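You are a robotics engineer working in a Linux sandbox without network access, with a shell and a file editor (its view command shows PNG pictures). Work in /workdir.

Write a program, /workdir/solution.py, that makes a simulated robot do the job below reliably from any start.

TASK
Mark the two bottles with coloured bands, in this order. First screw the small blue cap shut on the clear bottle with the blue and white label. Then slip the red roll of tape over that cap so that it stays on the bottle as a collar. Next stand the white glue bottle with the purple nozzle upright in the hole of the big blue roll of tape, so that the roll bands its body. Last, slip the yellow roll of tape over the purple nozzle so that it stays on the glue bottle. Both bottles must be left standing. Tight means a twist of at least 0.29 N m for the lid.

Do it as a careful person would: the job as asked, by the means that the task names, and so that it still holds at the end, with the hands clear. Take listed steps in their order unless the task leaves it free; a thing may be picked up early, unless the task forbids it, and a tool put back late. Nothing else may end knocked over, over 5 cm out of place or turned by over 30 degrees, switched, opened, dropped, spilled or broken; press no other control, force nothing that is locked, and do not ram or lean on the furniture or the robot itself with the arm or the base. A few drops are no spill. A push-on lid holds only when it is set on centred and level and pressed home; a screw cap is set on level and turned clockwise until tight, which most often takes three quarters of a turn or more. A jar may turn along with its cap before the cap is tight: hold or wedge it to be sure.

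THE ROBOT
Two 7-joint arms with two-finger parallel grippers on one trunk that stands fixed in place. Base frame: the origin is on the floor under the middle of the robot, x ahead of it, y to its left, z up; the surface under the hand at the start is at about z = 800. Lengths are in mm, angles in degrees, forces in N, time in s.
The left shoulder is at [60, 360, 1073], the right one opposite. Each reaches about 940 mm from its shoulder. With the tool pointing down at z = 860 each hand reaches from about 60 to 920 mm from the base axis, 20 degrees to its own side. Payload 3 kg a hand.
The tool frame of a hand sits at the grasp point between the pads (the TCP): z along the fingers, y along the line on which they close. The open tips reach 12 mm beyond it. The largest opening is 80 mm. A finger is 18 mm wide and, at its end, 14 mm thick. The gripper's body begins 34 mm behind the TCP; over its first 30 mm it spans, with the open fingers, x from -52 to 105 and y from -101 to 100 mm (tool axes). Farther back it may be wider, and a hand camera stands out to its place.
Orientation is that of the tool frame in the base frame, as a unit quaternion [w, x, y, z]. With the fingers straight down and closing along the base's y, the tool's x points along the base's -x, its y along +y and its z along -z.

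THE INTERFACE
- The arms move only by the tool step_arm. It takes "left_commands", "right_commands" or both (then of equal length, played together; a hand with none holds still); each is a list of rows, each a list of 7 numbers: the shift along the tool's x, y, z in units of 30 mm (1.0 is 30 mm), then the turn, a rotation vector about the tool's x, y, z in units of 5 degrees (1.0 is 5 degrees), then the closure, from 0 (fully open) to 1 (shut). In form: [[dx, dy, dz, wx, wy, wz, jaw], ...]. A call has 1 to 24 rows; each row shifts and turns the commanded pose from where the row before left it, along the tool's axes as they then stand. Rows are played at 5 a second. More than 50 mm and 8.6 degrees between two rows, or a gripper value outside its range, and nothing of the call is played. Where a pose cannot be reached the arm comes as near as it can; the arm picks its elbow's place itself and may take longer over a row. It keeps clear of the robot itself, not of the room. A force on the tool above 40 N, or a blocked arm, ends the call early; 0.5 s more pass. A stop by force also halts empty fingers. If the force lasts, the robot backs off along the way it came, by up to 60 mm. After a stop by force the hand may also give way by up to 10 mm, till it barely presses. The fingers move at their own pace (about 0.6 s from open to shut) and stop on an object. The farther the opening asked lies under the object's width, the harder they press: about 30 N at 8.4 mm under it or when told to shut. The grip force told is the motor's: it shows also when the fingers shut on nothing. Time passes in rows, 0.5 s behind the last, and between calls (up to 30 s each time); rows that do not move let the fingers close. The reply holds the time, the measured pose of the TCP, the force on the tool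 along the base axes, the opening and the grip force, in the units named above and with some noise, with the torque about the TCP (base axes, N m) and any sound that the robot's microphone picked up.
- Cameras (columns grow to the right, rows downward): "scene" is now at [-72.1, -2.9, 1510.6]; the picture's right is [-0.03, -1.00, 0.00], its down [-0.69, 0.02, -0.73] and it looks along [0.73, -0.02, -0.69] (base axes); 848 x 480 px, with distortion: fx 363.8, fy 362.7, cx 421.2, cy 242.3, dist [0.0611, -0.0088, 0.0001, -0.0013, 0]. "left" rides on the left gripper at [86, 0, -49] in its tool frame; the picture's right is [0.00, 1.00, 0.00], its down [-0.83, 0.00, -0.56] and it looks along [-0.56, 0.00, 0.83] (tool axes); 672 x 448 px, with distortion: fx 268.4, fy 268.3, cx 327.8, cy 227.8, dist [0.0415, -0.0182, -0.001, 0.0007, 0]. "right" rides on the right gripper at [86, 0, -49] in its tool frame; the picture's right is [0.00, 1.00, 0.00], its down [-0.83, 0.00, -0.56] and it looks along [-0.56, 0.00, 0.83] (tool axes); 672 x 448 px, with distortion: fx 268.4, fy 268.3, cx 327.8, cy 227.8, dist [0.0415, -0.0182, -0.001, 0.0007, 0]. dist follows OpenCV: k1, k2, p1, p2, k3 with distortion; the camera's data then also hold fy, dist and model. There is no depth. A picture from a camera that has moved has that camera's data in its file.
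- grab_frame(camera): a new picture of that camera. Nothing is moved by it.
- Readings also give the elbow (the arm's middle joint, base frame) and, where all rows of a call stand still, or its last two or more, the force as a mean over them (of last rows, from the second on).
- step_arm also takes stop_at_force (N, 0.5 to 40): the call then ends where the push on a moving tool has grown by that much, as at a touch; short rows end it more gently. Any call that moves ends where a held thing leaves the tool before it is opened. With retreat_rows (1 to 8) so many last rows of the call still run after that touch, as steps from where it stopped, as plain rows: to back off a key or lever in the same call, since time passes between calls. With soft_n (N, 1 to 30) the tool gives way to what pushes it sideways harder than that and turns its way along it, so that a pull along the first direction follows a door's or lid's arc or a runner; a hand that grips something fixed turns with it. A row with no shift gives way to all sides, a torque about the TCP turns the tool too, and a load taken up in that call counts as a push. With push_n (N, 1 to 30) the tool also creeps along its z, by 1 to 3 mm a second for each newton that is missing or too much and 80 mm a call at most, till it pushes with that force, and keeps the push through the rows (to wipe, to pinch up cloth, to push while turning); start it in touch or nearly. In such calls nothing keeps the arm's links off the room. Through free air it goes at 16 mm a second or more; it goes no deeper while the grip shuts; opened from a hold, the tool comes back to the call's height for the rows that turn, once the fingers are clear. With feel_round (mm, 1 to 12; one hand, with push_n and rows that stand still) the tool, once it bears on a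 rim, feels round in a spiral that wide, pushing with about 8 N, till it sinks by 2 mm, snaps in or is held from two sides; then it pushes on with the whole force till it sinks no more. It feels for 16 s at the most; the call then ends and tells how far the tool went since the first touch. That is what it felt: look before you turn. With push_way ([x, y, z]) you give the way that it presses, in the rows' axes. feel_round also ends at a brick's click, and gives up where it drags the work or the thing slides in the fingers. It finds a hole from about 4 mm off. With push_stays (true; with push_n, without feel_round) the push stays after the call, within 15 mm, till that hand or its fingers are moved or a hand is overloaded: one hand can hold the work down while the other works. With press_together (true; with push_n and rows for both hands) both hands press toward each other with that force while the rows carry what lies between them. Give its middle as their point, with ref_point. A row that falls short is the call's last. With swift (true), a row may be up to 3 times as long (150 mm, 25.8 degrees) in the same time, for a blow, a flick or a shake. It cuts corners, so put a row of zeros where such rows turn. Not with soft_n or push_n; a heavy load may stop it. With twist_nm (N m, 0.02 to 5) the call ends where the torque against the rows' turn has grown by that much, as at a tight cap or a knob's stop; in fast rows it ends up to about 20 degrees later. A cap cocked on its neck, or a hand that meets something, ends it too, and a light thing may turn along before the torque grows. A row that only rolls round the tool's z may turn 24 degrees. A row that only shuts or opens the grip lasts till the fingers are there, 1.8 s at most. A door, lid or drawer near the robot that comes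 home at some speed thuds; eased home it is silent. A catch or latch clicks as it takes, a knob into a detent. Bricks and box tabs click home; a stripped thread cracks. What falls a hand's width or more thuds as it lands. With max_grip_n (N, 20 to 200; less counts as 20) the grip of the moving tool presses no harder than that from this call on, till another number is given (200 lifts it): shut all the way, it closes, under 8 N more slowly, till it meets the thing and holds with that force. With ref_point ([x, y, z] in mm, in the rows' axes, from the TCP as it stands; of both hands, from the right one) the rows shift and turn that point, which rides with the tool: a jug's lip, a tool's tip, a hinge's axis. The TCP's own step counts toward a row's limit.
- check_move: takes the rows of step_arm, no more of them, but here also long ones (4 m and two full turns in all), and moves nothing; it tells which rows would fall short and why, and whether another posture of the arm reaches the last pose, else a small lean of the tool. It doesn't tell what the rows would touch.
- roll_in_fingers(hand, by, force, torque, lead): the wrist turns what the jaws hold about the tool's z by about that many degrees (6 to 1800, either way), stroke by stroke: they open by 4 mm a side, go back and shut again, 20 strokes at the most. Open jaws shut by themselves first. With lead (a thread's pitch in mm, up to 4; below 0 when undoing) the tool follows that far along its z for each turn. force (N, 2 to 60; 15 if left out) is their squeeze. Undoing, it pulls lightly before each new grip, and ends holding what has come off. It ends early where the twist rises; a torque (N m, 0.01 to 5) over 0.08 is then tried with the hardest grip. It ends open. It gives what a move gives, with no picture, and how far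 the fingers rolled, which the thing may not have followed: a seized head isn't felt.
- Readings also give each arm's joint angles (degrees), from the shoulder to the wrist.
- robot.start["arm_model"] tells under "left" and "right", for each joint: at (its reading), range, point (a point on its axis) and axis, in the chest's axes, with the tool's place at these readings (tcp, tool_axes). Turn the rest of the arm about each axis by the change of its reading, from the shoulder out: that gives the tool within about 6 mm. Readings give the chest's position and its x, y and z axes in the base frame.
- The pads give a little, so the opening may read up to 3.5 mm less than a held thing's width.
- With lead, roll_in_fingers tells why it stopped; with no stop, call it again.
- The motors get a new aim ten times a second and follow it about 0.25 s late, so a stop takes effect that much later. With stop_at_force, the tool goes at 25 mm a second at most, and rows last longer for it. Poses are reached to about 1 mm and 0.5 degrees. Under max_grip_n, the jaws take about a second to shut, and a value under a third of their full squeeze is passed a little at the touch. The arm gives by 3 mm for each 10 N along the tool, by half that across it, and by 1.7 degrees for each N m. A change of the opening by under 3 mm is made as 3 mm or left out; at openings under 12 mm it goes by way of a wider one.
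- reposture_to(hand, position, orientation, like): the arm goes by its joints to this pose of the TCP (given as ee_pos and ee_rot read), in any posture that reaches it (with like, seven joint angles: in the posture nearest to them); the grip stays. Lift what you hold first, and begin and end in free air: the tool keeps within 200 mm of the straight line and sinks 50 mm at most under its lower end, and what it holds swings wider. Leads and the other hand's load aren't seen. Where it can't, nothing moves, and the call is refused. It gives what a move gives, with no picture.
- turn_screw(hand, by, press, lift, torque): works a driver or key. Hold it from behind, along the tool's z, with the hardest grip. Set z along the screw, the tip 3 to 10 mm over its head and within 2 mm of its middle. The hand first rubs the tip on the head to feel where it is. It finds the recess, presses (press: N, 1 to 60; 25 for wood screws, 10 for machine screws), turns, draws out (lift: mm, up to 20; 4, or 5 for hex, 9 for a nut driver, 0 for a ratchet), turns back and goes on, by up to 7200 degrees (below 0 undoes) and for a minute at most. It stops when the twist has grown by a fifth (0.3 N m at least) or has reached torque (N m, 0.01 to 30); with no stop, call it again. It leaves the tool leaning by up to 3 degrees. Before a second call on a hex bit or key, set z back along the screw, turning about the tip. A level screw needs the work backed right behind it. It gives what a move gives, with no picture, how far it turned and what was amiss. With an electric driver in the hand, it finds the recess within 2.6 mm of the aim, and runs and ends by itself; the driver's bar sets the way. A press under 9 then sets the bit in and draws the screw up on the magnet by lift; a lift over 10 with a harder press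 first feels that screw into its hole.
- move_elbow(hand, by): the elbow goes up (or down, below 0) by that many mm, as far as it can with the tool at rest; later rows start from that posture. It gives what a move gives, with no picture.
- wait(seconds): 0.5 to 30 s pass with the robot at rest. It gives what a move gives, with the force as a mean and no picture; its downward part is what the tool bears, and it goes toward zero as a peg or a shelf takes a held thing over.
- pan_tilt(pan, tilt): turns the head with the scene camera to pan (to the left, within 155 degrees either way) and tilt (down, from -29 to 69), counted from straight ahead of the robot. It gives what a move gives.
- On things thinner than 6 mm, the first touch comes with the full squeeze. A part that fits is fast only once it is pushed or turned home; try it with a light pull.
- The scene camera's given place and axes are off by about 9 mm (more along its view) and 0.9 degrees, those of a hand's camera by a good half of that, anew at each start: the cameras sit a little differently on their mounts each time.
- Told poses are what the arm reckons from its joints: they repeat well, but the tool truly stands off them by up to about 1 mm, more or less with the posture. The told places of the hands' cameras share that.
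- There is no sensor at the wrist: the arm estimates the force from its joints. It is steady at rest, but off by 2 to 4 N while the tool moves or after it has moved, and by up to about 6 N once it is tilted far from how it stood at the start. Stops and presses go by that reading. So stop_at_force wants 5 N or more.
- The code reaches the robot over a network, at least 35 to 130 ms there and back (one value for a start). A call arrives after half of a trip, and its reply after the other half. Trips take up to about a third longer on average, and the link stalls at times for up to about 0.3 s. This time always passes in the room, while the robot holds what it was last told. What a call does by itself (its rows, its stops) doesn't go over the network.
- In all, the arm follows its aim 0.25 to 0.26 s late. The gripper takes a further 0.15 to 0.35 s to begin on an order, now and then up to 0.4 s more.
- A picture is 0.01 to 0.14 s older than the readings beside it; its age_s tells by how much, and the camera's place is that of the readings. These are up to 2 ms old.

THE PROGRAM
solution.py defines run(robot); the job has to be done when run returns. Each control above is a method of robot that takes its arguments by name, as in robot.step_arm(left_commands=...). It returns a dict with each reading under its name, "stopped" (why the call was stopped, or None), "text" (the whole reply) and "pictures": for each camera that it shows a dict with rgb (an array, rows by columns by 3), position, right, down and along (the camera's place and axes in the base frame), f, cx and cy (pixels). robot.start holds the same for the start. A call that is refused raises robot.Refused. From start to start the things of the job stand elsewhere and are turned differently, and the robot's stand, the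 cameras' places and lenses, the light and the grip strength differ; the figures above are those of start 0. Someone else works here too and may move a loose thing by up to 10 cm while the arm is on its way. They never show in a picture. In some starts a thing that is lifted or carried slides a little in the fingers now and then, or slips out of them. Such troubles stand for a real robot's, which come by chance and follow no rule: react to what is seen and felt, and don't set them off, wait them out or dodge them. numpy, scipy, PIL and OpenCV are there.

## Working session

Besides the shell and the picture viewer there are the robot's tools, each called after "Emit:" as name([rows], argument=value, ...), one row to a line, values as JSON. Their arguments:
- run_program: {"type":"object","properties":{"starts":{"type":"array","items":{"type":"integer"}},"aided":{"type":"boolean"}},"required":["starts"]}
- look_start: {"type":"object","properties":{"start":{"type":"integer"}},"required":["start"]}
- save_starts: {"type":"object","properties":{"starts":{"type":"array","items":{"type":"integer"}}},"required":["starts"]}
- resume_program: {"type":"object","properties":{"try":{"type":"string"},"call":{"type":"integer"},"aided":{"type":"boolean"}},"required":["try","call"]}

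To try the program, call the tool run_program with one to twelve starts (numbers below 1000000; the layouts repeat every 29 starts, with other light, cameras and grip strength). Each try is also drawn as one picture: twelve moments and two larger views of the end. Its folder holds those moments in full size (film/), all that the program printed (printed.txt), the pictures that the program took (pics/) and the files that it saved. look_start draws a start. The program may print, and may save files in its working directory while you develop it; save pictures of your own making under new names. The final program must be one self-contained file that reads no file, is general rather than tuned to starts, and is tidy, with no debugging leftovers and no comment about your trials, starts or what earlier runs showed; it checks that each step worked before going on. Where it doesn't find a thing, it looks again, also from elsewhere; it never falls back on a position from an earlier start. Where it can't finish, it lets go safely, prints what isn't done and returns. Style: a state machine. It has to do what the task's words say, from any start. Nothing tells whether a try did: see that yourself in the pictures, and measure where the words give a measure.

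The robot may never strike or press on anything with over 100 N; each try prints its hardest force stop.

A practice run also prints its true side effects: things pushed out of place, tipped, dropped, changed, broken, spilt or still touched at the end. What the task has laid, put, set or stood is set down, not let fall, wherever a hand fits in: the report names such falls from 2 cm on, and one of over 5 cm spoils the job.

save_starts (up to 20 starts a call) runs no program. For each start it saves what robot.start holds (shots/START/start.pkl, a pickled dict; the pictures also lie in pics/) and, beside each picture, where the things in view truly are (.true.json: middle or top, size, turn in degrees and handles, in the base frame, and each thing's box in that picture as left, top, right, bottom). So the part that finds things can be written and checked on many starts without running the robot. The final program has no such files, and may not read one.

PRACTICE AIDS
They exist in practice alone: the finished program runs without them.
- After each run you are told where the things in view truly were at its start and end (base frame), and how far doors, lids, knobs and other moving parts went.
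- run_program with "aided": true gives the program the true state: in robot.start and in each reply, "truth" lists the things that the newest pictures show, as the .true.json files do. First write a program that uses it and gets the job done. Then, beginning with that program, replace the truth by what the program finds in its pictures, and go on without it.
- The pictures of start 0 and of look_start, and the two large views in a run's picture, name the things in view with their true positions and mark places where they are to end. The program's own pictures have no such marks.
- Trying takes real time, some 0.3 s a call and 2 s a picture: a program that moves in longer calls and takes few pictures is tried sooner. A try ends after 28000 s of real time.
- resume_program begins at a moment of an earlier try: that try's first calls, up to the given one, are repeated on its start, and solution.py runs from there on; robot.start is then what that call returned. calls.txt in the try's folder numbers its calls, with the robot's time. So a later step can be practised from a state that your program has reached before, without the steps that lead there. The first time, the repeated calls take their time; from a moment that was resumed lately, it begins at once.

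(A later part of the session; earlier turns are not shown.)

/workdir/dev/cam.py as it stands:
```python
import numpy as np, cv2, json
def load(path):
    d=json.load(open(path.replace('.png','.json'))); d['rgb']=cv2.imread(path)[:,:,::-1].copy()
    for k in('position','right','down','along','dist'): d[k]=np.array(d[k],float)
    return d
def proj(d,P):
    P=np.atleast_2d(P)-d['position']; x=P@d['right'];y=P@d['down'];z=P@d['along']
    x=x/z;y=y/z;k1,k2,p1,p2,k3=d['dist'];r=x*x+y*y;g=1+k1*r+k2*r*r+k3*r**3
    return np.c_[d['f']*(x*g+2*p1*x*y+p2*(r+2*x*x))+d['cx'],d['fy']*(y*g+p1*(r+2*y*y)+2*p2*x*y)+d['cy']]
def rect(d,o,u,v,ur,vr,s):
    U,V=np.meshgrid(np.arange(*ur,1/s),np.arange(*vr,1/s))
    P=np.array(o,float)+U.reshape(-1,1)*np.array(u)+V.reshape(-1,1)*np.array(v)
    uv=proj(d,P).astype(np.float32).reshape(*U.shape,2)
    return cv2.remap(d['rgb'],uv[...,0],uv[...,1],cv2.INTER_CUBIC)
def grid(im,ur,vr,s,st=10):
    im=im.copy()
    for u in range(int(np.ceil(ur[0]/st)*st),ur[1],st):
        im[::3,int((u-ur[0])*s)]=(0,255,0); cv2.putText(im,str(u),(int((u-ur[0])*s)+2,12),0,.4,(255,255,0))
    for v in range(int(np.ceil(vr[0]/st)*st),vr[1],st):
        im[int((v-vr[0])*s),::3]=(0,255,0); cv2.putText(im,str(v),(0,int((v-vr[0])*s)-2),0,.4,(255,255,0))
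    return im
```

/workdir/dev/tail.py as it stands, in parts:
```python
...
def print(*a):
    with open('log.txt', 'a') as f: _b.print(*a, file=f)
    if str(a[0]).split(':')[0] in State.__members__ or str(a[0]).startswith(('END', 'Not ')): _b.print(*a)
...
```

```bash
cd /workdir && cat src/50_job.py dev/tail.py
```

```text
# ---------------------------------------------------------------------------------- the job

SURVEY = ((600, 330, 1130, 0, -15), (690, 470, 1050, -65, -10), (770, 260, 1030, -150, 0),
          (700, 90, 1040, -60, 0), (660, 60, 1080, 10, -10), (700, 130, 1030, 70, 0))
TIGHT = 0.29
State = Enum("State", "SURVEY FETCH PLACE VERIFY TIGHTEN RECOVER DONE GIVE_UP")


class Job:
    def __init__(self, robot):
        self.link = Link(robot)
        self.arms = [Arm(self.link, hand) for hand in HANDS]
        self.bench = Planner(self.arms)
        self.arm = None
        self.placed = set()
        self.tight = False
        self.errand = None
        self.bottle_home = None

    def run(self):
        state, setbacks = State.SURVEY, 0
        while state not in (State.DONE, State.GIVE_UP):
            try:
                state = getattr(self, state.name.lower())()
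            except Setback as setback:
                print(f"{state.name}: {setback}")
                setbacks += 1
                state = State.GIVE_UP
        if state is State.DONE:
            for arm in self.arms:
                self.park(arm)

    @property
    def step(self):
        return self.errand or next(step for step in STEPS if step.thing not in self.placed)

    def next_state(self):
        self.errand = None
        if "cap" in self.placed and not self.tight:
            return State.TIGHTEN
        if self.bottle_home:
            self.errand, self.bottle_home = Step("bottle", spot=self.bottle_home), None
        return State.FETCH if len(self.placed) < len(STEPS) else State.DONE

    # Looking.

    def shape(self, name):
        return name if name != "bottle" else "capped" if "cap" in self.placed else "neck"

    def put(self, name, pose):
        """Notes where a thing is; what is on it has gone along."""
        poses = self.bench.poses
        shift, poses[name] = pose.foot - poses[name].foot, pose
        for step in STEPS:
            if step.base == name and step.thing in self.placed and step.thing in poses:
                self.put(step.thing, replace(poses[step.thing], foot=poses[step.thing].foot + shift))

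    def locate(self, view, name):
        """Finds a standing thing near where it was; gives how far off it is, or None."""
        known = self.bench.poses[name]
        found = view.search(self.shape(name), known.foot, (130, 130), known.foot[2], 0.01)
        found.append(view.fit(self.shape(name), known, [20, 20, 0.01, 0.01, 0.01]))
        found = [s for s in found if s and s.worth > 0.5]
        if not found:
            return None
        best = max(found, key=lambda s: s.worth - 0.2 * (apart(s.pose.foot, known.foot) > 15))
        self.put(name, best.pose)
        return apart(best.pose.foot, known.foot)

    def aim(self, arm, name):
        """Looks at a thing; tells whether it is still where the plan has it."""
        view = arm.look()
        if arm.load:
            if not self.check_load(arm, view):
                return False
            view.hide(arm.load.seen.carried(arm.position, arm.axes).points(THINGS[arm.load.name].points))
        off = self.locate(view, name)
        if off is None:
            raise Setback(f"the {THINGS[name].label} is not in sight")
        return off < 8

    def held_pose(self, arm, view, name, guess):
        """Where the camera sees a thing between the fingers, in the tool frame, or None."""
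        frame = arm.position, arm.axes
        fits = [view.fit(self.shape(name), guess.carried(*frame).nudged(np.array([0, 0, -drop, 0, 0])), [3, 3, 8, 0.3, 3], 12)
                for drop in (0, 5, 10)]
        best = max((s for s in fits if s), key=lambda s: s.quality, default=None)
        return best.pose.within(*frame) if best and best.quality > 0.45 else None

    def between_fingers(self, arm, name, pose):
        seen = arm.look().fit(self.shape(name), pose, [5, 5, 0.01, 0.01, 0.01])
        return seen is not None and seen.quality > 0.4 and apart(seen.pose.foot, pose.foot) < 4

    def check_load(self, arm, view):
        """Makes sure that the thing is still in the fingers, and follows it where it has slid."""
        load = arm.load
        thing = THINGS[load.name]
        if arm.opening < thing.width - 8:
            raise Setback(f"the {thing.label} has slipped out")
        seen = self.held_pose(arm, view, load.name, load.seen)
        if seen is None:
            raise Setback(f"the {thing.label} is askew in the fingers")
        middle = UP * thing.grip
        slid = np.linalg.norm(seen.points(middle) - load.seen.points(middle))
        if slid > 2.2 or np.linalg.norm(turn_of(load.seen.axes.T @ seen.axes)) > 4:
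            moved = load.pose.within(load.seen.foot, load.seen.axes).carried(seen.foot, seen.axes)
            arm.load = Load(load.name, moved, seen)
            return False
        return True

    # Getting about.

    def park(self, arm):
        if apart(arm.position, arm.home.position) > 20:
            self.withdraw(arm)
            arm.reposture(arm.home)

    def withdraw(self, arm):
        if arm.position[2] < TABLE + 290:
            arm.go(*self.bench.route(arm, arm.gate(arm.stance), self.bench.poses))

    def reach(self, arm, goal, opening):
        """Brings an empty hand to a stance over the bench."""
        self.withdraw(arm)
        arm.reposture(arm.gate(goal))
        arm.jaw = 1 - opening / 80
        arm.go(*self.bench.route(arm, goal))

    def use(self, arm):
        """Makes an arm the one at work; the other gets out of its way."""
        self.arm = arm
        for other in self.arms:
            if other is not arm:
                self.park(other)

    @staticmethod
    def grip(arm, width, what):
        arm.set_jaws(0)
        if abs(arm.opening - width + 1.5) > 4:
            raise Setback(f"the {what} is not in the fingers")

    # The states.

    def survey(self):
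        """Looks over the bench with both hands, finds the things, and learns how the cameras sit."""
        views, groups = [], {}
        for arm in self.arms:
            self.use(arm)
            own = []
            for x, y, z, yaw, lean in SURVEY:
                arm.go(Stance(np.array([x, arm.side * y, z], float), arm.side * yaw, lean))
                own.append(arm.look())
            for rise, within in ((7, 30), (1.5, 6), (0.01, 6)):
                for view in own:
                    view.position, view.axes = view.corrected(arm.mount)
                found = {name: agreeing([s for view in own for s in view.search(self.shape(name), (780, 0), (280, 700), rise=rise)
                                         if s.worth > 0.5], within) for name in THINGS}
                sure = [[s for s in group if s.worth > 0.7] for group in found.values()]
                if rise > 1:
                    arm.mount = calibrate([group for group in sure if len(group) > 1], arm.mount)
            for name, group in found.items():
                groups.setdefault(name, []).extend(group)
            views += own
        for name, sightings in groups.items():
            group = agreeing(sightings, 12)
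            if not group:
                raise Setback(f"the {THINGS[name].label} is not to be seen")
            self.bench.poses[name] = Pose.upright(np.median([s.pose.foot for s in group], axis=0))
        self.bench.chart(views)
        return self.next_state()

    def fetch(self):
        """Picks up the step's thing; where no hand can do the whole step, the thing is handed on over the bench."""
        step, bench = self.step, self.bench
        name, thing = step.thing, THINGS[step.thing]
        plan = bench.transfer(step)
        if plan is None:
            self.errand = bench.errand(name, lambda there: there.transfer(step))
            if self.errand is None:
                raise Setback(f"no hand can bring the {thing.label} to its place")
            return State.FETCH
        arm, site = plan
        self.use(arm)
        self.reach(arm, site.sighting(bench.mark(name), max(CLEAR - bench.mark(name)[2], 130)), thing.opening)
        if not self.aim(arm, name):
            return State.FETCH
        arm.go(site.sighting(bench.mark(name), 75))
        if not self.aim(arm, name):
            return State.FETCH
        pose = Pose(bench.poses[name].foot, turned(UP * site.yaw))
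        site = replace(site, position=pose.points(UP * thing.grip))
        over = site.at_height(pose.foot[2] + thing.height + 20)
        arm.go(site.at_height(max(over.position[2], arm.position[2] - 20)), over, pace=25)
        if not self.between_fingers(arm, name, pose):
            return State.FETCH
        arm.go(site, pace=5, stop_at_force=8)
        arm.trim(site)
        before = self.held_pose(arm, arm.look(), name, pose.within(arm.position, arm.axes))
        if before is None:
            raise Setback(f"the {thing.label} is not between the fingers")
        before = before.carried(arm.position, arm.axes)
        self.grip(arm, thing.width, thing.label)
        pose, before = (p.within(arm.position, arm.axes) for p in (pose, before))
        seen = self.held_pose(arm, arm.look(), name, before) or before
        pose.foot[1] += (seen.points(UP * thing.grip) - before.points(UP * thing.grip))[1]
        arm.load = Load(name, pose, seen)
        return State.PLACE

    def place(self):
        """Carries the held thing to its place and lowers it till it is home."""
        arm, step, bench = self.arm, self.step, self.bench
        thing = THINGS[step.thing]
        site, rating = bench.place_stance(arm, step, arm.load)
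        if rating == -np.inf:
            raise Setback(f"the place for the {thing.label} is out of reach")
        goal = site.sighting(bench.mark(step.base), step.rise) if step.base else site.shifted(10 * UP)
        heights = goal.position[2] + np.array([0, 25, 60, 185])
        arm.go(*bench.route(arm, goal, heights=heights), pace=22, turn=6)
        if step.base and not self.aim(arm, step.base):
            return State.PLACE
        site = replace(site, position=bench.seat(step) - site.axes @ arm.load.pose.foot)
        over = site.shifted((step.rim - step.seat + 4) * UP)
        arm.go(site.at_height(max(arm.position[2], over.position[2])), over, pace=20)
        if not self.check_load(arm, arm.look()):
            return State.PLACE
        self.feel_home(arm, step, site)
        if step.thing == "cap":
            self.start_thread(arm)
        arm.set_jaws(thing.opening)
        arm.load = None
        bench.poses[step.thing] = Pose(bench.seat(step), np.eye(3))
        arm.go(arm.stance.shifted(50 * UP), pace=15)
        return State.VERIFY

    def feel_home(self, arm, step, site):
        """Lowers the held thing; where it lands on the rim, tries the likeliest spot that is left."""
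        ticks = np.arange(-24, 25) / 4
        grid = np.stack(np.meshgrid(ticks, ticks, indexing="ij"), -1)
        chance = np.exp(-np.hypot(grid[..., 0] / 1.2, grid[..., 1] / 0.7))
        disc = np.float64(np.hypot(*grid[20:29, 20:29].T) <= 1)
        level = step.play * turned(UP * site.yaw)[:, :2]
        for _ in range(int(20 / step.play)):
            best = np.unravel_index(np.argmax(cv2.filter2D(chance, -1, disc)), chance.shape)
            aim = site.shifted(level @ grid[best])
            arm.go(aim.at_height(max(arm.position[2] + 3, site.position[2] + step.rim - step.seat + 3)), pace=4)
            touched = arm.follow([aim.shifted(-7 * UP)], pace=2.5, stop_at_force=5)
            if not touched:
                raise Setback(f"the {THINGS[step.thing].label} met nothing")
            if arm.position[2] - site.position[2] < max((step.rim - step.seat) / 2, 6 * (step.base is None)):
                return
            tried = (arm.position - site.position) @ level / step.play ** 2
            chance[np.linalg.norm(grid - tried, axis=2) < 1] *= 0.15
        raise Setback(f"the {THINGS[step.thing].label} does not go home")

    def start_thread(self, arm):
        """Turns the cap on by one stroke, pressing lightly."""
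        site = arm.stance
        stroke = between(site, [replace(site, yaw=site.yaw - 90)], 1, 7.5)
        possible = np.minimum.accumulate(self.bench.rate(arm, stroke, 52, ["bottle"], arm.load)) > -np.inf
        arm.follow([stroke[max(possible.sum() - 1, 0)]], turn=5, push_n=8, push_way=(-UP @ site.axes).tolist(), twist_nm=0.25)

    def verify(self):
        """Looks whether the thing sits where it belongs."""
        arm, step, bench = self.arm, self.step, self.bench
        arm.go(arm.stance.sighting(bench.mark(step.thing), 85))
        expected = bench.poses[step.thing]
        seen = arm.look().fit(self.shape(step.thing), expected, [5, 5, 3, 3, 3])
        if not seen or seen.worth < 0.45 or np.linalg.norm(seen.pose.foot - expected.foot) > 12:
            raise Setback(f"the {THINGS[step.thing].label} is not in its place")
        if step.base:
            self.placed.add(step.thing)
        if step.thing == "cap" and step.base:
            del bench.poses["cap"]
        return self.next_state()

    def tighten(self):
        """One hand holds the bottle while the other turns the cap tight."""
        bench = self.bench
        plan = bench.tightening()
        if plan is None:
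            self.errand = bench.errand("bottle", Planner.tightening)
            if self.errand is None:
                raise Setback("the two hands cannot both get at the bottle")
            self.bottle_home = self.bottle_home or tuple(bench.poses["bottle"].foot)
            return State.FETCH
        holder, hold, turner, site, arc = plan
        self.use(holder)
        high, before, _ = bench.way_in(hold)
        self.reach(holder, high, 80)
        holder.go(before, pace=20)
        if not self.aim(holder, "bottle"):
            return State.TIGHTEN
        high, before, hold = bench.way_in(replace(hold, position=bench.poses["bottle"].points(UP * bench.HOLD)))
        holder.go(hold, pace=8, stop_at_force=8)
        holder.trim(hold)
        self.grip(holder, 56, "clear bottle")
        bench.other_arm = holder.model.body(holder.joints[None], 56)[0]
        self.reach(turner, site.sighting(bench.mark("bottle"), 95), 46)
        self.aim(turner, "bottle")
        site = replace(site, position=bench.poses["bottle"].points(UP * THINGS["bottle"].grip))
        turner.go(site.shifted(30 * UP), pace=20)
        turner.go(site, pace=5, stop_at_force=8)
        for _ in range(int(600 / arc) + 2):
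            if self.stroke(holder, turner, site, arc) > TIGHT + 0.04:
                self.tight = True
                break
            turner.go(site)
        turner.go(turner.stance.shifted(50 * UP), pace=15)
        self.park(turner)
        bench.other_arm = None
        holder.set_jaws(80)
        holder.go(before, high, pace=20)
        if not self.tight:
            raise Setback("the cap did not get tight")
        return self.next_state()

    def stroke(self, holder, turner, site, arc):
        """One turn of the cap; gives the twist at its end, as both hands feel it go when the cap is let go."""
        turner.trim(site)
        self.grip(turner, 28, "blue cap")
        turner.follow([replace(site, yaw=site.yaw - arc).shifted(-(0.5 + arc / 110) * UP)], turn=3, twist_nm=0.38)

        def twists():
            self.link.call("wait", seconds=0.6)
            return np.array([arm.read("ft_torque")[2] + np.cross(arm.position - site.position, arm.read("force"))[2] / 1000
                             for arm in (turner, holder)])

        loaded = twists()
        turner.set_jaws(44)
        felt = (loaded - twists()) * [1, -1]
        self.felt = felt
        return felt.mean()


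def run(robot):
    Job(robot).run()


# ======== DEBUG TAIL (development only) ========
np.set_printoptions(precision=1, suppress=True, linewidth=190)
import builtins as _b, traceback as _tb
def print(*a):
    with open('log.txt', 'a') as f: _b.print(*a, file=f)
    if str(a[0]).split(':')[0] in State.__members__ or str(a[0]).startswith(('END', 'Not ')): _b.print(*a)
_T = {}; _N = [0]; _JOB = [None]; _LOG = []
def _name(t):
    n = t['name']
    if n == 'insulating tape':
        c = np.array(t['centre'])
        if c[0] > 985: return None
        if 'red' in _T and 'yellow' in _T:
            return min(('red', 'yellow'), key=lambda k: np.linalg.norm(_T[k]['centre'] - c) - (400 if _JOB[0] and any(a.load and a.load.name == k and np.linalg.norm(a.position - c) < 40 for a in _JOB[0].arms) else 0))
        return 'red' if c[1] > 0 else 'yellow'
    return {'alcohol bottle': 'bottle', 'glue bottle': 'glue', 'masking tape': 'big', 'lid': 'cap'}.get(n)
def _truth(r):
    for t in r.get('truth') or []:
        n = _name(t)
        if not n or 'centre' not in t: continue
        t = dict(t, centre=np.array(t['centre'], float))
        held = [a for a in (_JOB[0].arms if _JOB[0] else []) if a.load and a.load.name == n]
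        if held:
            a = held[0]; b = a.load.pose.carried(a.position, a.axes).points(UP * THINGS[n].height / 2)
            d = t['centre'] - b
            if _LOG[-1:] == [] or _LOG[-1][0] is not a.load or np.linalg.norm(_LOG[-1][1] - d) > 1.6 or abs(_LOG[-1][2] - t['tilt']) > 1.5:
                print(f"      #{_N[0]} HELD {n} true-believed {d} tilt {t['tilt']} w {a.opening}"); _LOG.append((a.load, d, t['tilt']))
        elif n in _T and (np.linalg.norm(_T[n]['centre'] - t['centre']) > 2.5 or abs(_T[n]['tilt'] - t['tilt']) > 2):
            print(f"      #{_N[0]} TRUE {n} {_T[n]['centre']} -> {t['centre']} tilt {t['tilt']}")
        _T[n] = t
_call = Link.call
def _c(self, control, **k):
    _N[0] += 1
    r = _call(self, control, **k); _truth(r)
    if r.get('stopped'):
        h = 'left' if 'left hand' in r['stopped'] else 'right'
        print(f"      #{_N[0]} stop at {r[h + '_ee_pos']} {'' if 'as much as was asked' in r['stopped'] else str(r['stopped'])[:130]}")
    i = r['text'].find('sound')
    if i >= 0: print(f"      #{_N[0]} {r['text'][i:i+70]!r}")
    return r
Link.call = _c
def _p(self, camera):
    _N[0] += 1
    r = self.robot.grab_frame(camera=camera); _truth(r)
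    return r['pictures'][camera]
Link.picture = _p
def _wrap(cls, name, after):
    f = getattr(cls, name)
    def g(self, *a, **k):
        r = f(self, *a, **k); after(self, r, *a, **k); return r
    setattr(cls, name, g)
def _before(cls, name):
    f = getattr(cls, name)
    def g(self, *a, **k):
        print(f"#{_N[0]} t={self.link.readings['time_s']:.0f} {name.upper()}"); return f(self, *a, **k)
    setattr(cls, name, g)
def _err(job, n): return (job.bench.poses[n].foot[:2] - _T[n]['centre'][:2]) if n in _T else job.bench.poses[n].foot
def _st(s): return f"({s.position} yaw {s.yaw:.0f} lean {s.lean:.0f})"
for _s in State:
    if hasattr(Job, _s.name.lower()): _before(Job, _s.name.lower())
_wrap(Job, 'survey', lambda j, r: print('   ', {n: str(_err(j, n)) for n in j.bench.poses}, [a.mount for a in j.arms]))
_wrap(Job, 'locate', lambda j, r, v, n: print(f"    #{_N[0]} locate {n} off {r if r is None else round(r, 1)} err {_err(j, n)}"))
_wrap(Planner, 'transfer', lambda j, r, s: j is _JOB[0].bench and print('    plan', s.thing, s.spot and np.array(s.spot), r and (r[0].hand, _st(r[1]))))
_wrap(Planner, 'tightening', lambda j, r: j is _JOB[0].bench and print('    plan', r and (r[0].hand, _st(r[1]), _st(r[3]), r[4])))
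def _hp(j, r, arm, view, name, guess):
    if r is None: print('    held: none'); return
    a, b = (p.carried(arm.position, arm.axes) for p in (r, guess)); g = UP * THINGS[name].grip
    print(f"    #{_N[0]} held {name} seen-guess {(a.points(g) - b.points(g)) @ turned(UP * arm.stance.yaw)} tilt {a.tilt:.1f} grip {arm.read('grip_force')} w {arm.opening}")
_wrap(Job, 'held_pose', _hp)
_wrap(Job, 'stroke', lambda j, r, h, t, s, arc: print(f"    #{_N[0]} stroke {s.yaw - t.stance.yaw:.0f} twist {r:.3f} {j.felt * 100} rel {(_T['cap']['yaw'] - _T['bottle']['yaw']) % 360 if 'cap' in _T and 'bottle' in _T else 0}"))
_wrap(Job, 'start_thread', lambda j, r, a: print('    threaded to', _st(a.stance)))
def run(robot):
    job = _JOB[0] = Job(robot); _truth(robot.start)
    job.run()
    print('END', job.link.readings['time_s'], _N[0], job.placed, job.tight)
```

```bash
cd /workdir && ls runs runs/015_start3 && cat runs/015_start3/log.txt | cut -c1-200 | tail -60; cat runs/015_start3/printed.txt; tail -30 runs/015_start3/calls.txt | cut -c1-260
```

```text
runs:
003_start6
004_start6
005_start6
006_start6
007_start6
008_start6
009_start0
009_start13
009_start3
010_start5
010_start7
011_start5
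012_start5
013_start5
014_start5
014_start7
015_start0
015_start1
015_start2
015_start3
015_start4
015_start6
015_start8
015_start9

runs/015_start3:
calls.txt
film
film.png
log.txt
pics
printed.txt
solution.py
#27 t=46 FETCH
    plan cap None ('left', '([670.3 148.9 816. ] yaw -45 lean 15)')
    #32 locate cap off 1.2 err [ 0.3 -2.3]
    #34 locate cap off 0.1 err [ 0.3 -2.1]
    #40 held cap seen-guess [1.  0.1 0.4] tilt 0.2 grip 0.1 w 54.1
    #42 held cap seen-guess [ 0.2 -0.2 -0.3] tilt 0.2 grip 41.7 w 26.6
#42 t=74 PLACE
      #43 HELD cap true-believed [-0.9  2.1 -0.3] tilt 1 w 26.6
    #44 held cap seen-guess [ 1.1 -0.3 -0.4] tilt 0.9 grip 42.1 w 26.6
    #44 locate bottle off 2.3 err [ 0.6 -2.6]
    #46 held cap seen-guess [ 1.  -0.1 -0.3] tilt 0.0 grip 42.0 w 26.6
      #48 stop at [801.1, 98.5, 963.9] 
      #50 stop at [799.8, 98.2, 954.2] 
      #51 HELD cap true-believed [1.1 2.3 0.3] tilt 0 w 26.6
    threaded to ([800.3  98.1 953.5] yaw -112 lean 15)
#53 t=93 VERIFY
#55 t=94 TIGHTEN
    plan None
    plan bottle [640.  40. 800.] ('left', '([799.6  98.4 951. ] yaw -45 lean 15)')
#55 t=94 FETCH
    plan bottle [640.  40. 800.] ('left', '([799.6  98.4 951. ] yaw -45 lean 15)')
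    #59 locate bottle off 2.3 err [ 0.9 -3. ]
    #61 locate bottle off 0.6 err [ 1.  -2.4]
    #66 held bottle seen-guess [-0.5 -0.2  1.5] tilt 1.2 grip 0.0 w 53.6
    held: none
#68 t=111 PLACE
      #69 HELD bottle true-believed [-1.   2.5 -2. ] tilt 0 w 26.9
      #69 TRUE cap [801. 101. 946.] -> [640.  42. 955.] tilt 0
    #71 held bottle seen-guess [-1.  -0.1  0.5] tilt 1.3 grip 42.0 w 26.9
      #72 TRUE cap [639.  41. 954.] -> [640.  43. 957.] tilt 0
      #73 TRUE cap [640.  43. 957.] -> [640.  43. 946.] tilt 0
      #73 stop at [640.0, 40.9, 951.3] 
#75 t=121 VERIFY
#77 t=122 TIGHTEN
    plan ('left', '([640.  40. 893.] yaw -75 lean 75)', '([640.  40. 951.] yaw 135 lean 0)', 60)
    #82 locate bottle off 4.5 err [-1.2  1.4]
    #89 locate bottle off 1.0 err [-0.2  1. ]
    #98 stroke 60 twist 0.049 [5.9 3.9] rel 292.0
    #106 stroke 60 twist 0.040 [4.  3.9] rel 233.0
    #114 stroke 60 twist 0.026 [2.  3.3] rel 172.0
      #119 stop at [639.4, 43.7, 950.9] stopped in row 5 (right hand): the torque grew by the amount asked; the commanded pose is now the measured one
    #122 stroke 13 twist -0.080 [-8. -8.] rel 160.0
      #125 stop at [639.6, 43.3, 951.1] stopped in row 3 (right hand): the torque grew by the amount asked; the commanded pose is now the measured one
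    #128 stroke 5 twist -0.045 [-5. -4.] rel 155.0
      #133 stop at [639.5, 43.7, 950.3] stopped in row 3 (right hand): the torque grew by the amount asked; the commanded pose is now the measured one
    #136 stroke 2 twist -0.236 [-25.  -22.2] rel 152.0
      #139 stop at [639.4, 44.0, 951.3] stopped in row 3 (right hand): the torque grew by the amount asked; the commanded pose is now the measured one
    #142 stroke 2 twist -0.284 [-35.1 -21.7] rel 149.0
      #147 stop at [639.0, 44.0, 950.5] stopped in row 3 (right hand): the torque grew by the amount asked; the commanded pose is now the measured one
    #150 stroke 2 twist -0.302 [-35.  -25.3] rel 147.0
      #155 stop at [639.5, 43.8, 950.5] stopped in row 3 (right hand): the torque grew by the amount asked; the commanded pose is now the measured one
    #158 stroke 2 twist -0.322 [-27.  -37.3] rel 147.0
      #163 stop at [639.6, 43.4, 950.6] stopped in row 3 (right hand): the torque grew by the amount asked; the commanded pose is now the measured one
    #166 stroke 2 twist -0.266 [-26.  -27.3] rel 147.0
      #169 stop at [639.3, 43.4, 950.7] stopped in row 3 (right hand): the torque grew by the amount asked; the commanded pose is now the measured one
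    #172 stroke 5 twist 0.000 [ 1.  -0.9] rel 147.0
      #175 stop at [639.7, 43.3, 950.9] stopped in row 3 (right hand): the torque grew by the amount asked; the commanded pose is now the measured one
    #178 stroke 3 twist -0.319 [-37.  -26.8] rel 147.0
TIGHTEN: the cap did not get tight
END 283.3 184 {'cap'} False
TIGHTEN: the cap did not get tight
END 283.3 184 {'cap'} False
155 242.6 s step_arm
156 243.8 s wait
157 245.2 s step_arm
158 246.4 s wait
159 247.4 s step_arm
160 248.3 s step_arm
161 249.3 s step_arm
162 250.9 s step_arm
163 251.9 s step_arm
164 253.1 s wait
165 254.7 s step_arm
166 255.8 s wait
167 256.8 s step_arm
168 258.4 s step_arm
169 259.6 s step_arm
170 260.8 s wait
171 262.3 s step_arm
172 263.5 s wait
173 264.6 s step_arm
174 266.2 s step_arm
175 267.2 s step_arm
176 268.4 s wait
177 269.8 s step_arm
178 271.0 s wait
179 272.0 s step_arm
180 273.5 s step_arm
181 275.5 s step_arm
182 278.4 s reposture_to
183 279.9 s step_arm
184 283.3 s step_arm
```

```bash
cd /workdir && cat runs/014_start5/log.txt | cut -c1-200; cat runs/015_start1/log.txt | cut -c1-200 | tail -40
```

```text
    #42 held cap seen-guess [0.1 0.1 0. ] tilt 1.7 grip 30.7 w 26.9
#42 t=75 PLACE
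      #43 HELD cap true-believed [-0.6  0.7 -0.1] tilt 0 w 26.9
    #44 held cap seen-guess [ 1.  -0.  -0.9] tilt 1.3 grip 31.3 w 26.9
    #44 locate bottle off 0.6 err [ 0.3 -1.6]
    #46 held cap seen-guess [ 0.8  0.3 -0.8] tilt 1.5 grip 30.4 w 26.9
      #48 stop at [622.3, 12.7, 954.5] 
    threaded to ([622.5  12.7 953.6] yaw -150 lean -0)
#51 t=94 VERIFY
#53 t=95 TIGHTEN
    plan ('left', '([622.3  12.4 893. ] yaw -75 lean 75)', '([622.3  12.4 951. ] yaw 135 lean 0)', 60)
    #58 locate bottle off 1.0 err [-0.4  0.2]
    #65 locate bottle off 0.2 err [-0.6  1.2]
    #72 stroke 60 twist 0.040 [-1.9 10. ] rel 58.0
    #80 stroke 60 twist 0.021 [2.  2.1] rel 0.0
    #88 stroke 60 twist 0.413 [39.1 43.5] rel 302.0
#93 t=176 FETCH
    plan red None ('left', '([728.2 434.7 816. ] yaw -30 lean 0)')
    #97 locate red off 0.3 err [ 0.4 -1.3]
    #99 locate red off 0.1 err [ 0.6 -1.2]
    #103 held red seen-guess [-0.1  0.2  0.3] tilt 0.1 grip 0.0 w 80.0
    #105 held red seen-guess [ 0.  -0.5 -0.1] tilt 0.2 grip 31.2 w 61.4
#105 t=191 PLACE
      #106 HELD red true-believed [0.5 1.2 0.2] tilt 0 w 61.4
    #108 held red seen-guess [0.1 0.4 0.1] tilt 0.4 grip 30.8 w 61.4
    #108 locate bottle off 2.1 err [ 0.3 -0.7]
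    #110 held red seen-guess [0.1 0.  0. ] tilt 0.4 grip 30.9 w 61.4
      #112 stop at [622.8, 10.8, 937.5] 
#114 t=210 VERIFY
#116 t=211 FETCH
    plan glue None ('right', '([ 602.2 -207.3  947. ] yaw 45 lean 15)')
    #121 locate glue off 2.0 err [-1.2 -0.6]
    #123 locate glue off 0.3 err [-1.5 -0.5]
    #129 held glue seen-guess [-1.9  0.1  0.8] tilt 0.6 grip 0.0 w 56.0
    #131 held glue seen-guess [-0.6  1.7  0.4] tilt 0.6 grip 31.4 w 29.1
#131 t=230 PLACE
      #132 HELD glue true-believed [ -8.1 -14.1 -45.2] tilt 0 w 0.0
      #132 stop at [609.5, -193.1, 992.4] stopped in row 4 (right hand): the held thing left the tool; the commanded pose is now the measured one
PLACE: the right hand did not arrive: stopped in row 4 (right hand): the held thing left the tool; the commanded pose is now the measured one
END 231.4 132 {'cap', 'red'} Truecat: runs/014_start5/log.txt: No such file or directory
```

```bash
cd /workdir && sed -n 112,124p runs/015_start3/calls.txt; cat > solution.py <<'E'
import numpy as np
from scipy.spatial.transform import Rotation
def run(robot):
    def show(r, tag):
        T = {t['name']: t for t in r.get('truth') or []}
        rel = (T['lid']['yaw'] - T['alcohol bottle']['yaw']) % 360 if 'lid' in T and 'alcohol bottle' in T else None
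        R = Rotation.from_quat(np.roll(r['right_ee_rot'], -1)).as_matrix()
        yaw = np.degrees(np.arctan2(-R[0,1], R[1,1]))
        i = r['text'].find('sound')
        print(tag, f"yaw {yaw:.1f} rel {rel} byaw {T.get('alcohol bottle',{}).get('yaw')} tz {r['right_ft_torque'][2]} {r['left_ft_torque'][2]} F {r['right_force']} w {r['right_gripper_width']} g {r['right_grip_force']}", r['stopped'] or '', r['text'][i:i+50] if i >= 0 else '')
    show(robot.start, 'start')
    for k in range(26):
        r = robot.step_arm(right_commands=[[0,0,0.0005,0,0,0.4,1]])
        show(r, k)
    r = robot.step_arm(right_commands=[[0,0,0,0,0,0,0.45]]*4)
    show(r, 'open')
E
```

```text
112 187.7 s wait
113 189.3 s step_arm
114 190.4 s wait
115 192.8 s step_arm
116 193.8 s step_arm
117 194.8 s step_arm
118 196.4 s step_arm
119 198.3 s step_arm
120 199.5 s wait
121 201.1 s step_arm
122 202.2 s wait
123 203.4 s step_arm
124 205.2 s step_arm
```

Emit:
resume_program(try="015_start3", call=118, aided=true)

```text
start 3: the program ran to its end; ended at 218 s after 27 calls; force stops 0; side effects: alcohol was pushed out of place; alcohol is still touched; picture: runs/016_start3/film.png
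truly, at the start (base frame, mm): alcohol bottle middle [799.0, 101.0, 874.0], turned -144.0 degrees; insulating tape middle [771.0, 198.0, 809.0], turned -161.0 degrees; glue bottle middle [688.0, -45.0, 887.0], turned 20.0 degrees; masking tape middle [829.0, -186.0, 812.0], turned -5.0 degrees; insulating tape middle [712.0, -440.0, 809.0], turned 69.0 degrees; lid middle [670.0, 150.0, 808.0], turned -90.0 degrees; arming switch middle [879.0, 270.0, 840.0], slid to 0.0 (shut 0.0, open 10.0); beeper switch middle [879.0, 360.0, 840.0], slid to 0.0 (shut 0.0, open 10.0); pitch stick middle [923.0, 267.0, 851.0], turned to 0.0 degrees (shut -26.0, open 26.0)
truly, at the end (base frame, mm): alcohol bottle middle [640.0, 43.0, 874.0], turned -165.0 degrees; insulating tape middle [771.0, 198.0, 809.0], turned -161.0 degrees; glue bottle middle [688.0, -45.0, 887.0], turned 20.0 degrees; masking tape middle [829.0, -186.0, 812.0], turned -5.0 degrees; lid middle [640.0, 43.0, 944.0], turned -21.0 degrees; flight battery middle [885.0, 50.0, 814.0], turned -90.0 degrees; red lead of the blue battery middle [896.0, -25.0, 804.0]; blue battery plug middle [885.0, -78.0, 804.0], turned 0.0 degrees; black lead of the blue battery middle [906.0, -25.0, 803.0]; arming switch middle [879.0, 270.0, 840.0], slid to 0.0 (shut 0.0, open 10.0); pitch stick middle [923.0, 267.0, 851.0], turned to 0.0 degrees (shut -26.0, open 26.0); radio transmitter middle [919.0, 310.0, 818.0], turned -90.0 degrees; radio power switch middle [927.0, 315.0, 840.0], slid to 0.0 (shut 0.0, open 10.0); beeper switch middle [879.0, 360.0, 840.0], slid to 0.0 (shut 0.0, open 10.0); throttle stick middle [914.0, 353.0, 849.0], turned to -26.0 degrees (shut -26.0, open 26.0); thin bamboo skewer middle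 [999.0, -154.0, 809.0], turned 131.0 degrees
truly, parts that move: arming switch slides from 0 (shut) to 10 (open) mm: 0 at the start, 0 to 0 on the way, 0 at the end; beeper switch slides from 0 (shut) to 10 (open) mm: 0 at the start, 0 to 0 on the way, 0 at the end; pitch stick turns from -26 (shut) to 26 (open) degrees: 0 at the start, 0 to 0 on the way, 0 at the end; throttle stick turns from -26 (shut) to 26 (open) degrees: -26 at the start, -26 to -26 on the way, -26 at the end; radio power switch slides from 0 (shut) to 10 (open) mm: 0 at the start, 0 to 0 on the way, 0 at the end; board holder thumbscrew turns from 0 (shut) to 300 (open) degrees: 300 at the start, 300 to 300 on the way, 300 at the end; tail tricopter motor turns from 0 (shut) to 360 (open) degrees: -0 at the start, -0 to -0 on the way, -0 at the end; right tricopter motor turns from 0 (shut) to 360 (open) degrees: -0 at the start, -0 to -0 on the way, -0 at the end
start yaw 134.8 rel 172.0 byaw -165.0 tz 0.03 0.12 F [-1.5, 0.8, -1.7] w 26.6 g 41.7  
0 yaw 133.0 rel 171.0 byaw -165.0 tz 0.02 0.07 F [-0.7, 1.7, -1.9] w 26.6 g 41.9  
1 yaw 131.2 rel 170.0 byaw -166.0 tz 0.11 0.01 F [-0.2, 1.2, -1.0] w 26.6 g 42.1  
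2 yaw 128.8 rel 167.0 byaw -166.0 tz 0.13 -0.04 F [-1.4, -0.2, 0.3] w 26.6 g 42.7  
3 yaw 127.1 rel 166.0 byaw -166.0 tz 0.2 -0.07 F [-1.3, 0.1, 0.7] w 26.6 g 42.3  
4 yaw 125.1 rel 164.0 byaw -166.0 tz 0.24 -0.1 F [-1.7, 1.3, 1.2] w 26.6 g 41.9  
5 yaw 123.2 rel 162.0 byaw -166.0 tz 0.3 -0.14 F [1.0, 1.6, 1.0] w 26.6 g 42.1  
6 yaw 121.3 rel 160.0 byaw -166.0 tz 0.22 -0.18 F [1.1, 1.7, 1.3] w 26.6 g 42.2  
7 yaw 119.6 rel 158.0 byaw -166.0 tz 0.31 -0.35 F [1.3, 0.7, 0.9] w 26.6 g 41.5  
8 yaw 117.3 rel 156.0 byaw -166.0 tz 0.41 -0.37 F [0.3, 0.3, 0.7] w 26.6 g 41.7  
9 yaw 115.4 rel 154.0 byaw -166.0 tz 0.43 -0.43 F [-0.4, 1.1, -1.0] w 26.6 g 41.7  
10 yaw 113.5 rel 152.0 byaw -166.0 tz 0.5 -0.47 F [0.0, 1.2, -1.0] w 26.6 g 42.2  
11 yaw 111.9 rel 150.0 byaw -166.0 tz 0.54 -0.51 F [-1.1, 1.6, 0.1] w 26.6 g 42.1  
12 yaw 109.7 rel 148.0 byaw -166.0 tz 0.48 -0.52 F [-0.3, 1.4, 0.4] w 26.6 g 42.1  
13 yaw 107.6 rel 146.0 byaw -166.0 tz 0.59 -0.51 F [-0.7, 0.1, 0.6] w 26.6 g 41.6  
14 yaw 105.8 rel 144.0 byaw -166.0 tz 0.61 -0.54 F [-0.2, -0.5, 0.9] w 26.6 g 41.9  
15 yaw 104.1 rel 144.0 byaw -167.0 tz 0.71 -0.67 F [-1.0, -0.2, 0.2] w 26.6 g 42.1  
16 yaw 102.1 rel 144.0 byaw -167.0 tz 0.7 -0.75 F [0.9, 1.2, -0.2] w 26.6 g 42.2  
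17 yaw 99.9 rel 143.0 byaw -166.0 tz 0.7 -0.69 F [0.7, 1.1, 0.2] w 26.6 g 41.9  
18 yaw 97.5 rel 143.0 byaw -166.0 tz 0.62 -0.65 F [-0.6, 1.1, 0.2] w 26.7 g 42.2  
19 yaw 95.7 rel 143.0 byaw -166.0 tz 0.6 -0.67 F [-0.9, -0.3, 1.3] w 26.9 g 42.1  
20 yaw 94.0 rel 143.0 byaw -166.0 tz 0.73 -0.69 F [0.5, 0.5, 0.2] w 26.9 g 42.0  
21 yaw 91.8 rel 143.0 byaw -166.0 tz 0.62 -0.66 F [0.9, 1.6, -0.4] w 26.9 g 41.9  
22 yaw 89.8 rel 143.0 byaw -166.0 tz 0.66 -0.69 F [0.6, 0.8, 0.5] w 26.7 g 42.1  
23 yaw 87.7 rel 143.0 byaw -166.0 tz 0.51 -0.59 F [0.0, 0.8, 0.0] w 26.6 g 42.0  
24 yaw 85.4 rel 144.0 byaw -166.0 tz 0.53 -0.55 F [0.7, -0.2, -1.0] w 26.6 g 41.9  
25 yaw 83.4 rel 144.0 byaw -166.0 tz 0.44 -0.52 F [0.6, -0.9, -0.7] w 26.6 g 41.6  
open yaw 82.9 rel 144.0 byaw -165.0 tz 0.02 -0.01 F [0.2, -0.6, -0.3] w 44.5 g 0.1
```

```bash
cd /workdir && for s in 2 8 9; do echo == $s; cut -c1-200 runs/015_start$s/log.txt | tail -22; done; cat dev/lib.py dev/t2.py
```

```text
== 2
#0 t=0 SURVEY
    {'cap': '[-0.1 -1.3]', 'bottle': '[ 0.9 -0.9]', 'red': '[-0.1 -1.7]', 'yellow': '[ 0.5 -0.6]', 'big': '[ 0.2 -0.9]', 'glue': '[ 0.3 -0.6]'} [array([ 1.6, -4.8, -3.9, -0.4, -0. ,  0.6]), array([  0
#27 t=47 FETCH
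    plan cap None ('left', '([719.9 148.7 816. ] yaw -45 lean 15)')
    #32 locate cap off 1.0 err [ 0.8 -1.8]
    #34 locate cap off 0.6 err [ 0.4 -1.3]
    #40 held cap seen-guess [ 1.7  0.1 -0.5] tilt 0.1 grip 0.1 w 54.0
    #42 held cap seen-guess [-0.4  0.1  0.1] tilt 0.2 grip 31.5 w 26.7
#42 t=74 PLACE
      #43 HELD cap true-believed [-0.8  0.8 -0.2] tilt 0 w 26.7
    #44 held cap seen-guess [ 0.1  0.  -0.3] tilt 0.6 grip 32.1 w 26.7
    #44 locate bottle off 0.3 err [ 0.6 -1.1]
    #46 held cap seen-guess [ 0.9 -0.  -0.6] tilt 0.1 grip 32.3 w 26.7
      #48 stop at [792.0, 35.0, 954.6] 
      #49 HELD cap true-believed [1.1 1.2 0.5] tilt 0 w 26.7
    threaded to ([791.3  34.6 953.7] yaw -105 lean 16)
#51 t=92 VERIFY
VERIFY: the left hand did not arrive: it fell short
END 92.7 52 set() False
== 8
#0 t=0 SURVEY
    {'cap': '[ 0.1 -0. ]', 'bottle': '[0.5 0.5]', 'red': '[-0.1  0.2]', 'yellow': '[-0.6 -0.4]', 'big': '[ 0.1 -0. ]', 'glue': '[-1.8  0.4]'} [array([ 3.2,  2.3,  9.3,  0.2, -0.3,  0.4]), array([ 1.7,
#27 t=46 FETCH
    plan cap None ('left', '([770.1 200.  816. ] yaw 75 lean -45)')
FETCH: there is no free way for the left hand
END 61.2 30 set() False
== 9
#27 t=46 FETCH
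    plan cap None ('left', '([720.2 200.7 816. ] yaw -45 lean 15)')
    #32 locate cap off 1.7 err [ 1.3 -0.6]
    #34 locate cap off 0.3 err [ 1.1 -0.4]
    #40 held cap seen-guess [ 2.1  0.1 -1.2] tilt 0.0 grip 0.1 w 53.9
    #42 held cap seen-guess [-0.   0.   0.1] tilt 0.0 grip 29.9 w 26.7
#42 t=72 PLACE
      #43 HELD cap true-believed [-1.7  0.2 -0.5] tilt 0 w 26.7
    #44 held cap seen-guess [ 0.6 -0.2  0. ] tilt 0.6 grip 29.2 w 26.7
    #44 locate bottle off 1.5 err [ 1.4 -1.1]
    #46 held cap seen-guess [ 0.6 -0.3  0.2] tilt 0.5 grip 30.2 w 26.7
      #48 stop at [789.2, 101.4, 953.8] 
      #49 HELD cap true-believed [0.6 0.9 0.4] tilt 0 w 26.7
    threaded to ([789.2 101.6 952.7] yaw -127 lean 16)
#51 t=90 VERIFY
#53 t=91 TIGHTEN
    plan None
    plan bottle [690.  20. 800.] ('left', '([789.4 101.9 951. ] yaw -45 lean 15)')
#53 t=91 FETCH
    plan bottle [690.  20. 800.] ('left', '([789.4 101.9 951. ] yaw -45 lean 15)')
FETCH: the left hand did not arrive: it fell short
END 94.9 54 {'cap'} False
import sys,glob,json,time,pickle; sys.path.insert(0,'dev')
exec(''.join(open(f).read() for f in sorted(glob.glob('src/*.py'))))
from cam import load
np.set_printoptions(precision=1,suppress=True,linewidth=190)
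def tname(t):
    n=t['name']
    if n=='insulating tape': return 'red' if t['centre'][1]>0 else 'yellow'
    return {'alcohol bottle':'bottle','glue bottle':'glue','masking tape':'big','lid':'cap'}.get(n)
def layout(st):
    T={}
    for c in ('scene','left','right'):
        for t in json.load(open(f'shots/{st}/pics/000_{c}.true.json'))['things']:
            if tname(t): T[tname(t)]=np.array(t['centre'][:2])
    T.setdefault('cap',np.array([770,150.]))
    return T
class Fake:
    def __init__(s,st): s.start=pickle.load(open(f'shots/{st}/start.pkl','rb'))
def draw(v,ss,sc=1):
    im=cv2.resize(v.picture['rgb'][:,:,::-1],None,fx=sc,fy=sc,interpolation=cv2.INTER_CUBIC)
    for s in ss:
        own,n,_=v.outline(SHAPES[s.name],s.pose)
        for p in v.project(s.pose.points(own)): cv2.circle(im,tuple(np.round((p+.5)*sc-.5).astype(int)),0,(0,0,255),-1)
        for p in s.found: cv2.circle(im,tuple(np.round((p+.5)*sc-.5).astype(int)),0,(0,255,0),-1)
        if len(s.found): cv2.putText(im,f'{s.name} {s.quality:.2f}',tuple((s.found.min(0)*sc).astype(int)),0,.4,(0,255,255))
    return im
from lib import *
def st(s): return f"{s.yaw:.0f}/{s.lean:.0f}"
def job(k):
    j=Job(Fake(k)); b=j.bench; b.poses={n:Pose.upright(xy) for n,xy in layout(k).items()}
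    b.edge=min(p[0] for p in layout(k).values())-45; b.free[:int((b.edge-15-400)/5)]=0; b.free=cv2.distanceTransform(np.uint8(b.free>0),cv2.DIST_L2,5)*5
    return j,b
for k in (map(int,sys.argv[1:]) if sys.argv[1:] else range(19)):
    j,b=job(k); out=[]; t0=time.time()
    for step in STEPS:
        p=b.transfer(step)
        if not p:
            e=b.errand(step.thing,lambda t:t.transfer(step))
            if e: out.append(f"relay {np.array(e.spot[:2])}"); b.poses[step.thing]=Pose.upright(e.spot); p=b.transfer(step)
        out.append(f"{step.thing} {p[0].hand[0]} {st(p[1])}" if p else f"{step.thing} XXX")
        b.poses[step.thing]=Pose.upright(b.poses[step.base].foot,800+step.seat)
        if step.thing=='cap':
            del b.poses['cap']; p=b.tightening()
            if not p:
                e=b.errand('bottle',Planner.tightening)
                if e: out.append(f"move {np.array(e.spot[:2])-b.poses['bottle'].foot[:2]}"); p=b.supposing(bottle=Pose.upright(e.spot)).tightening()
            out.append(f"hold {p[0].hand[0]} {st(p[1])} turn {st(p[3])} arc {p[4]}" if p else 'tight XXX')
    print(k,' | '.join(out),round(time.time()-t0,1),flush=True)
```

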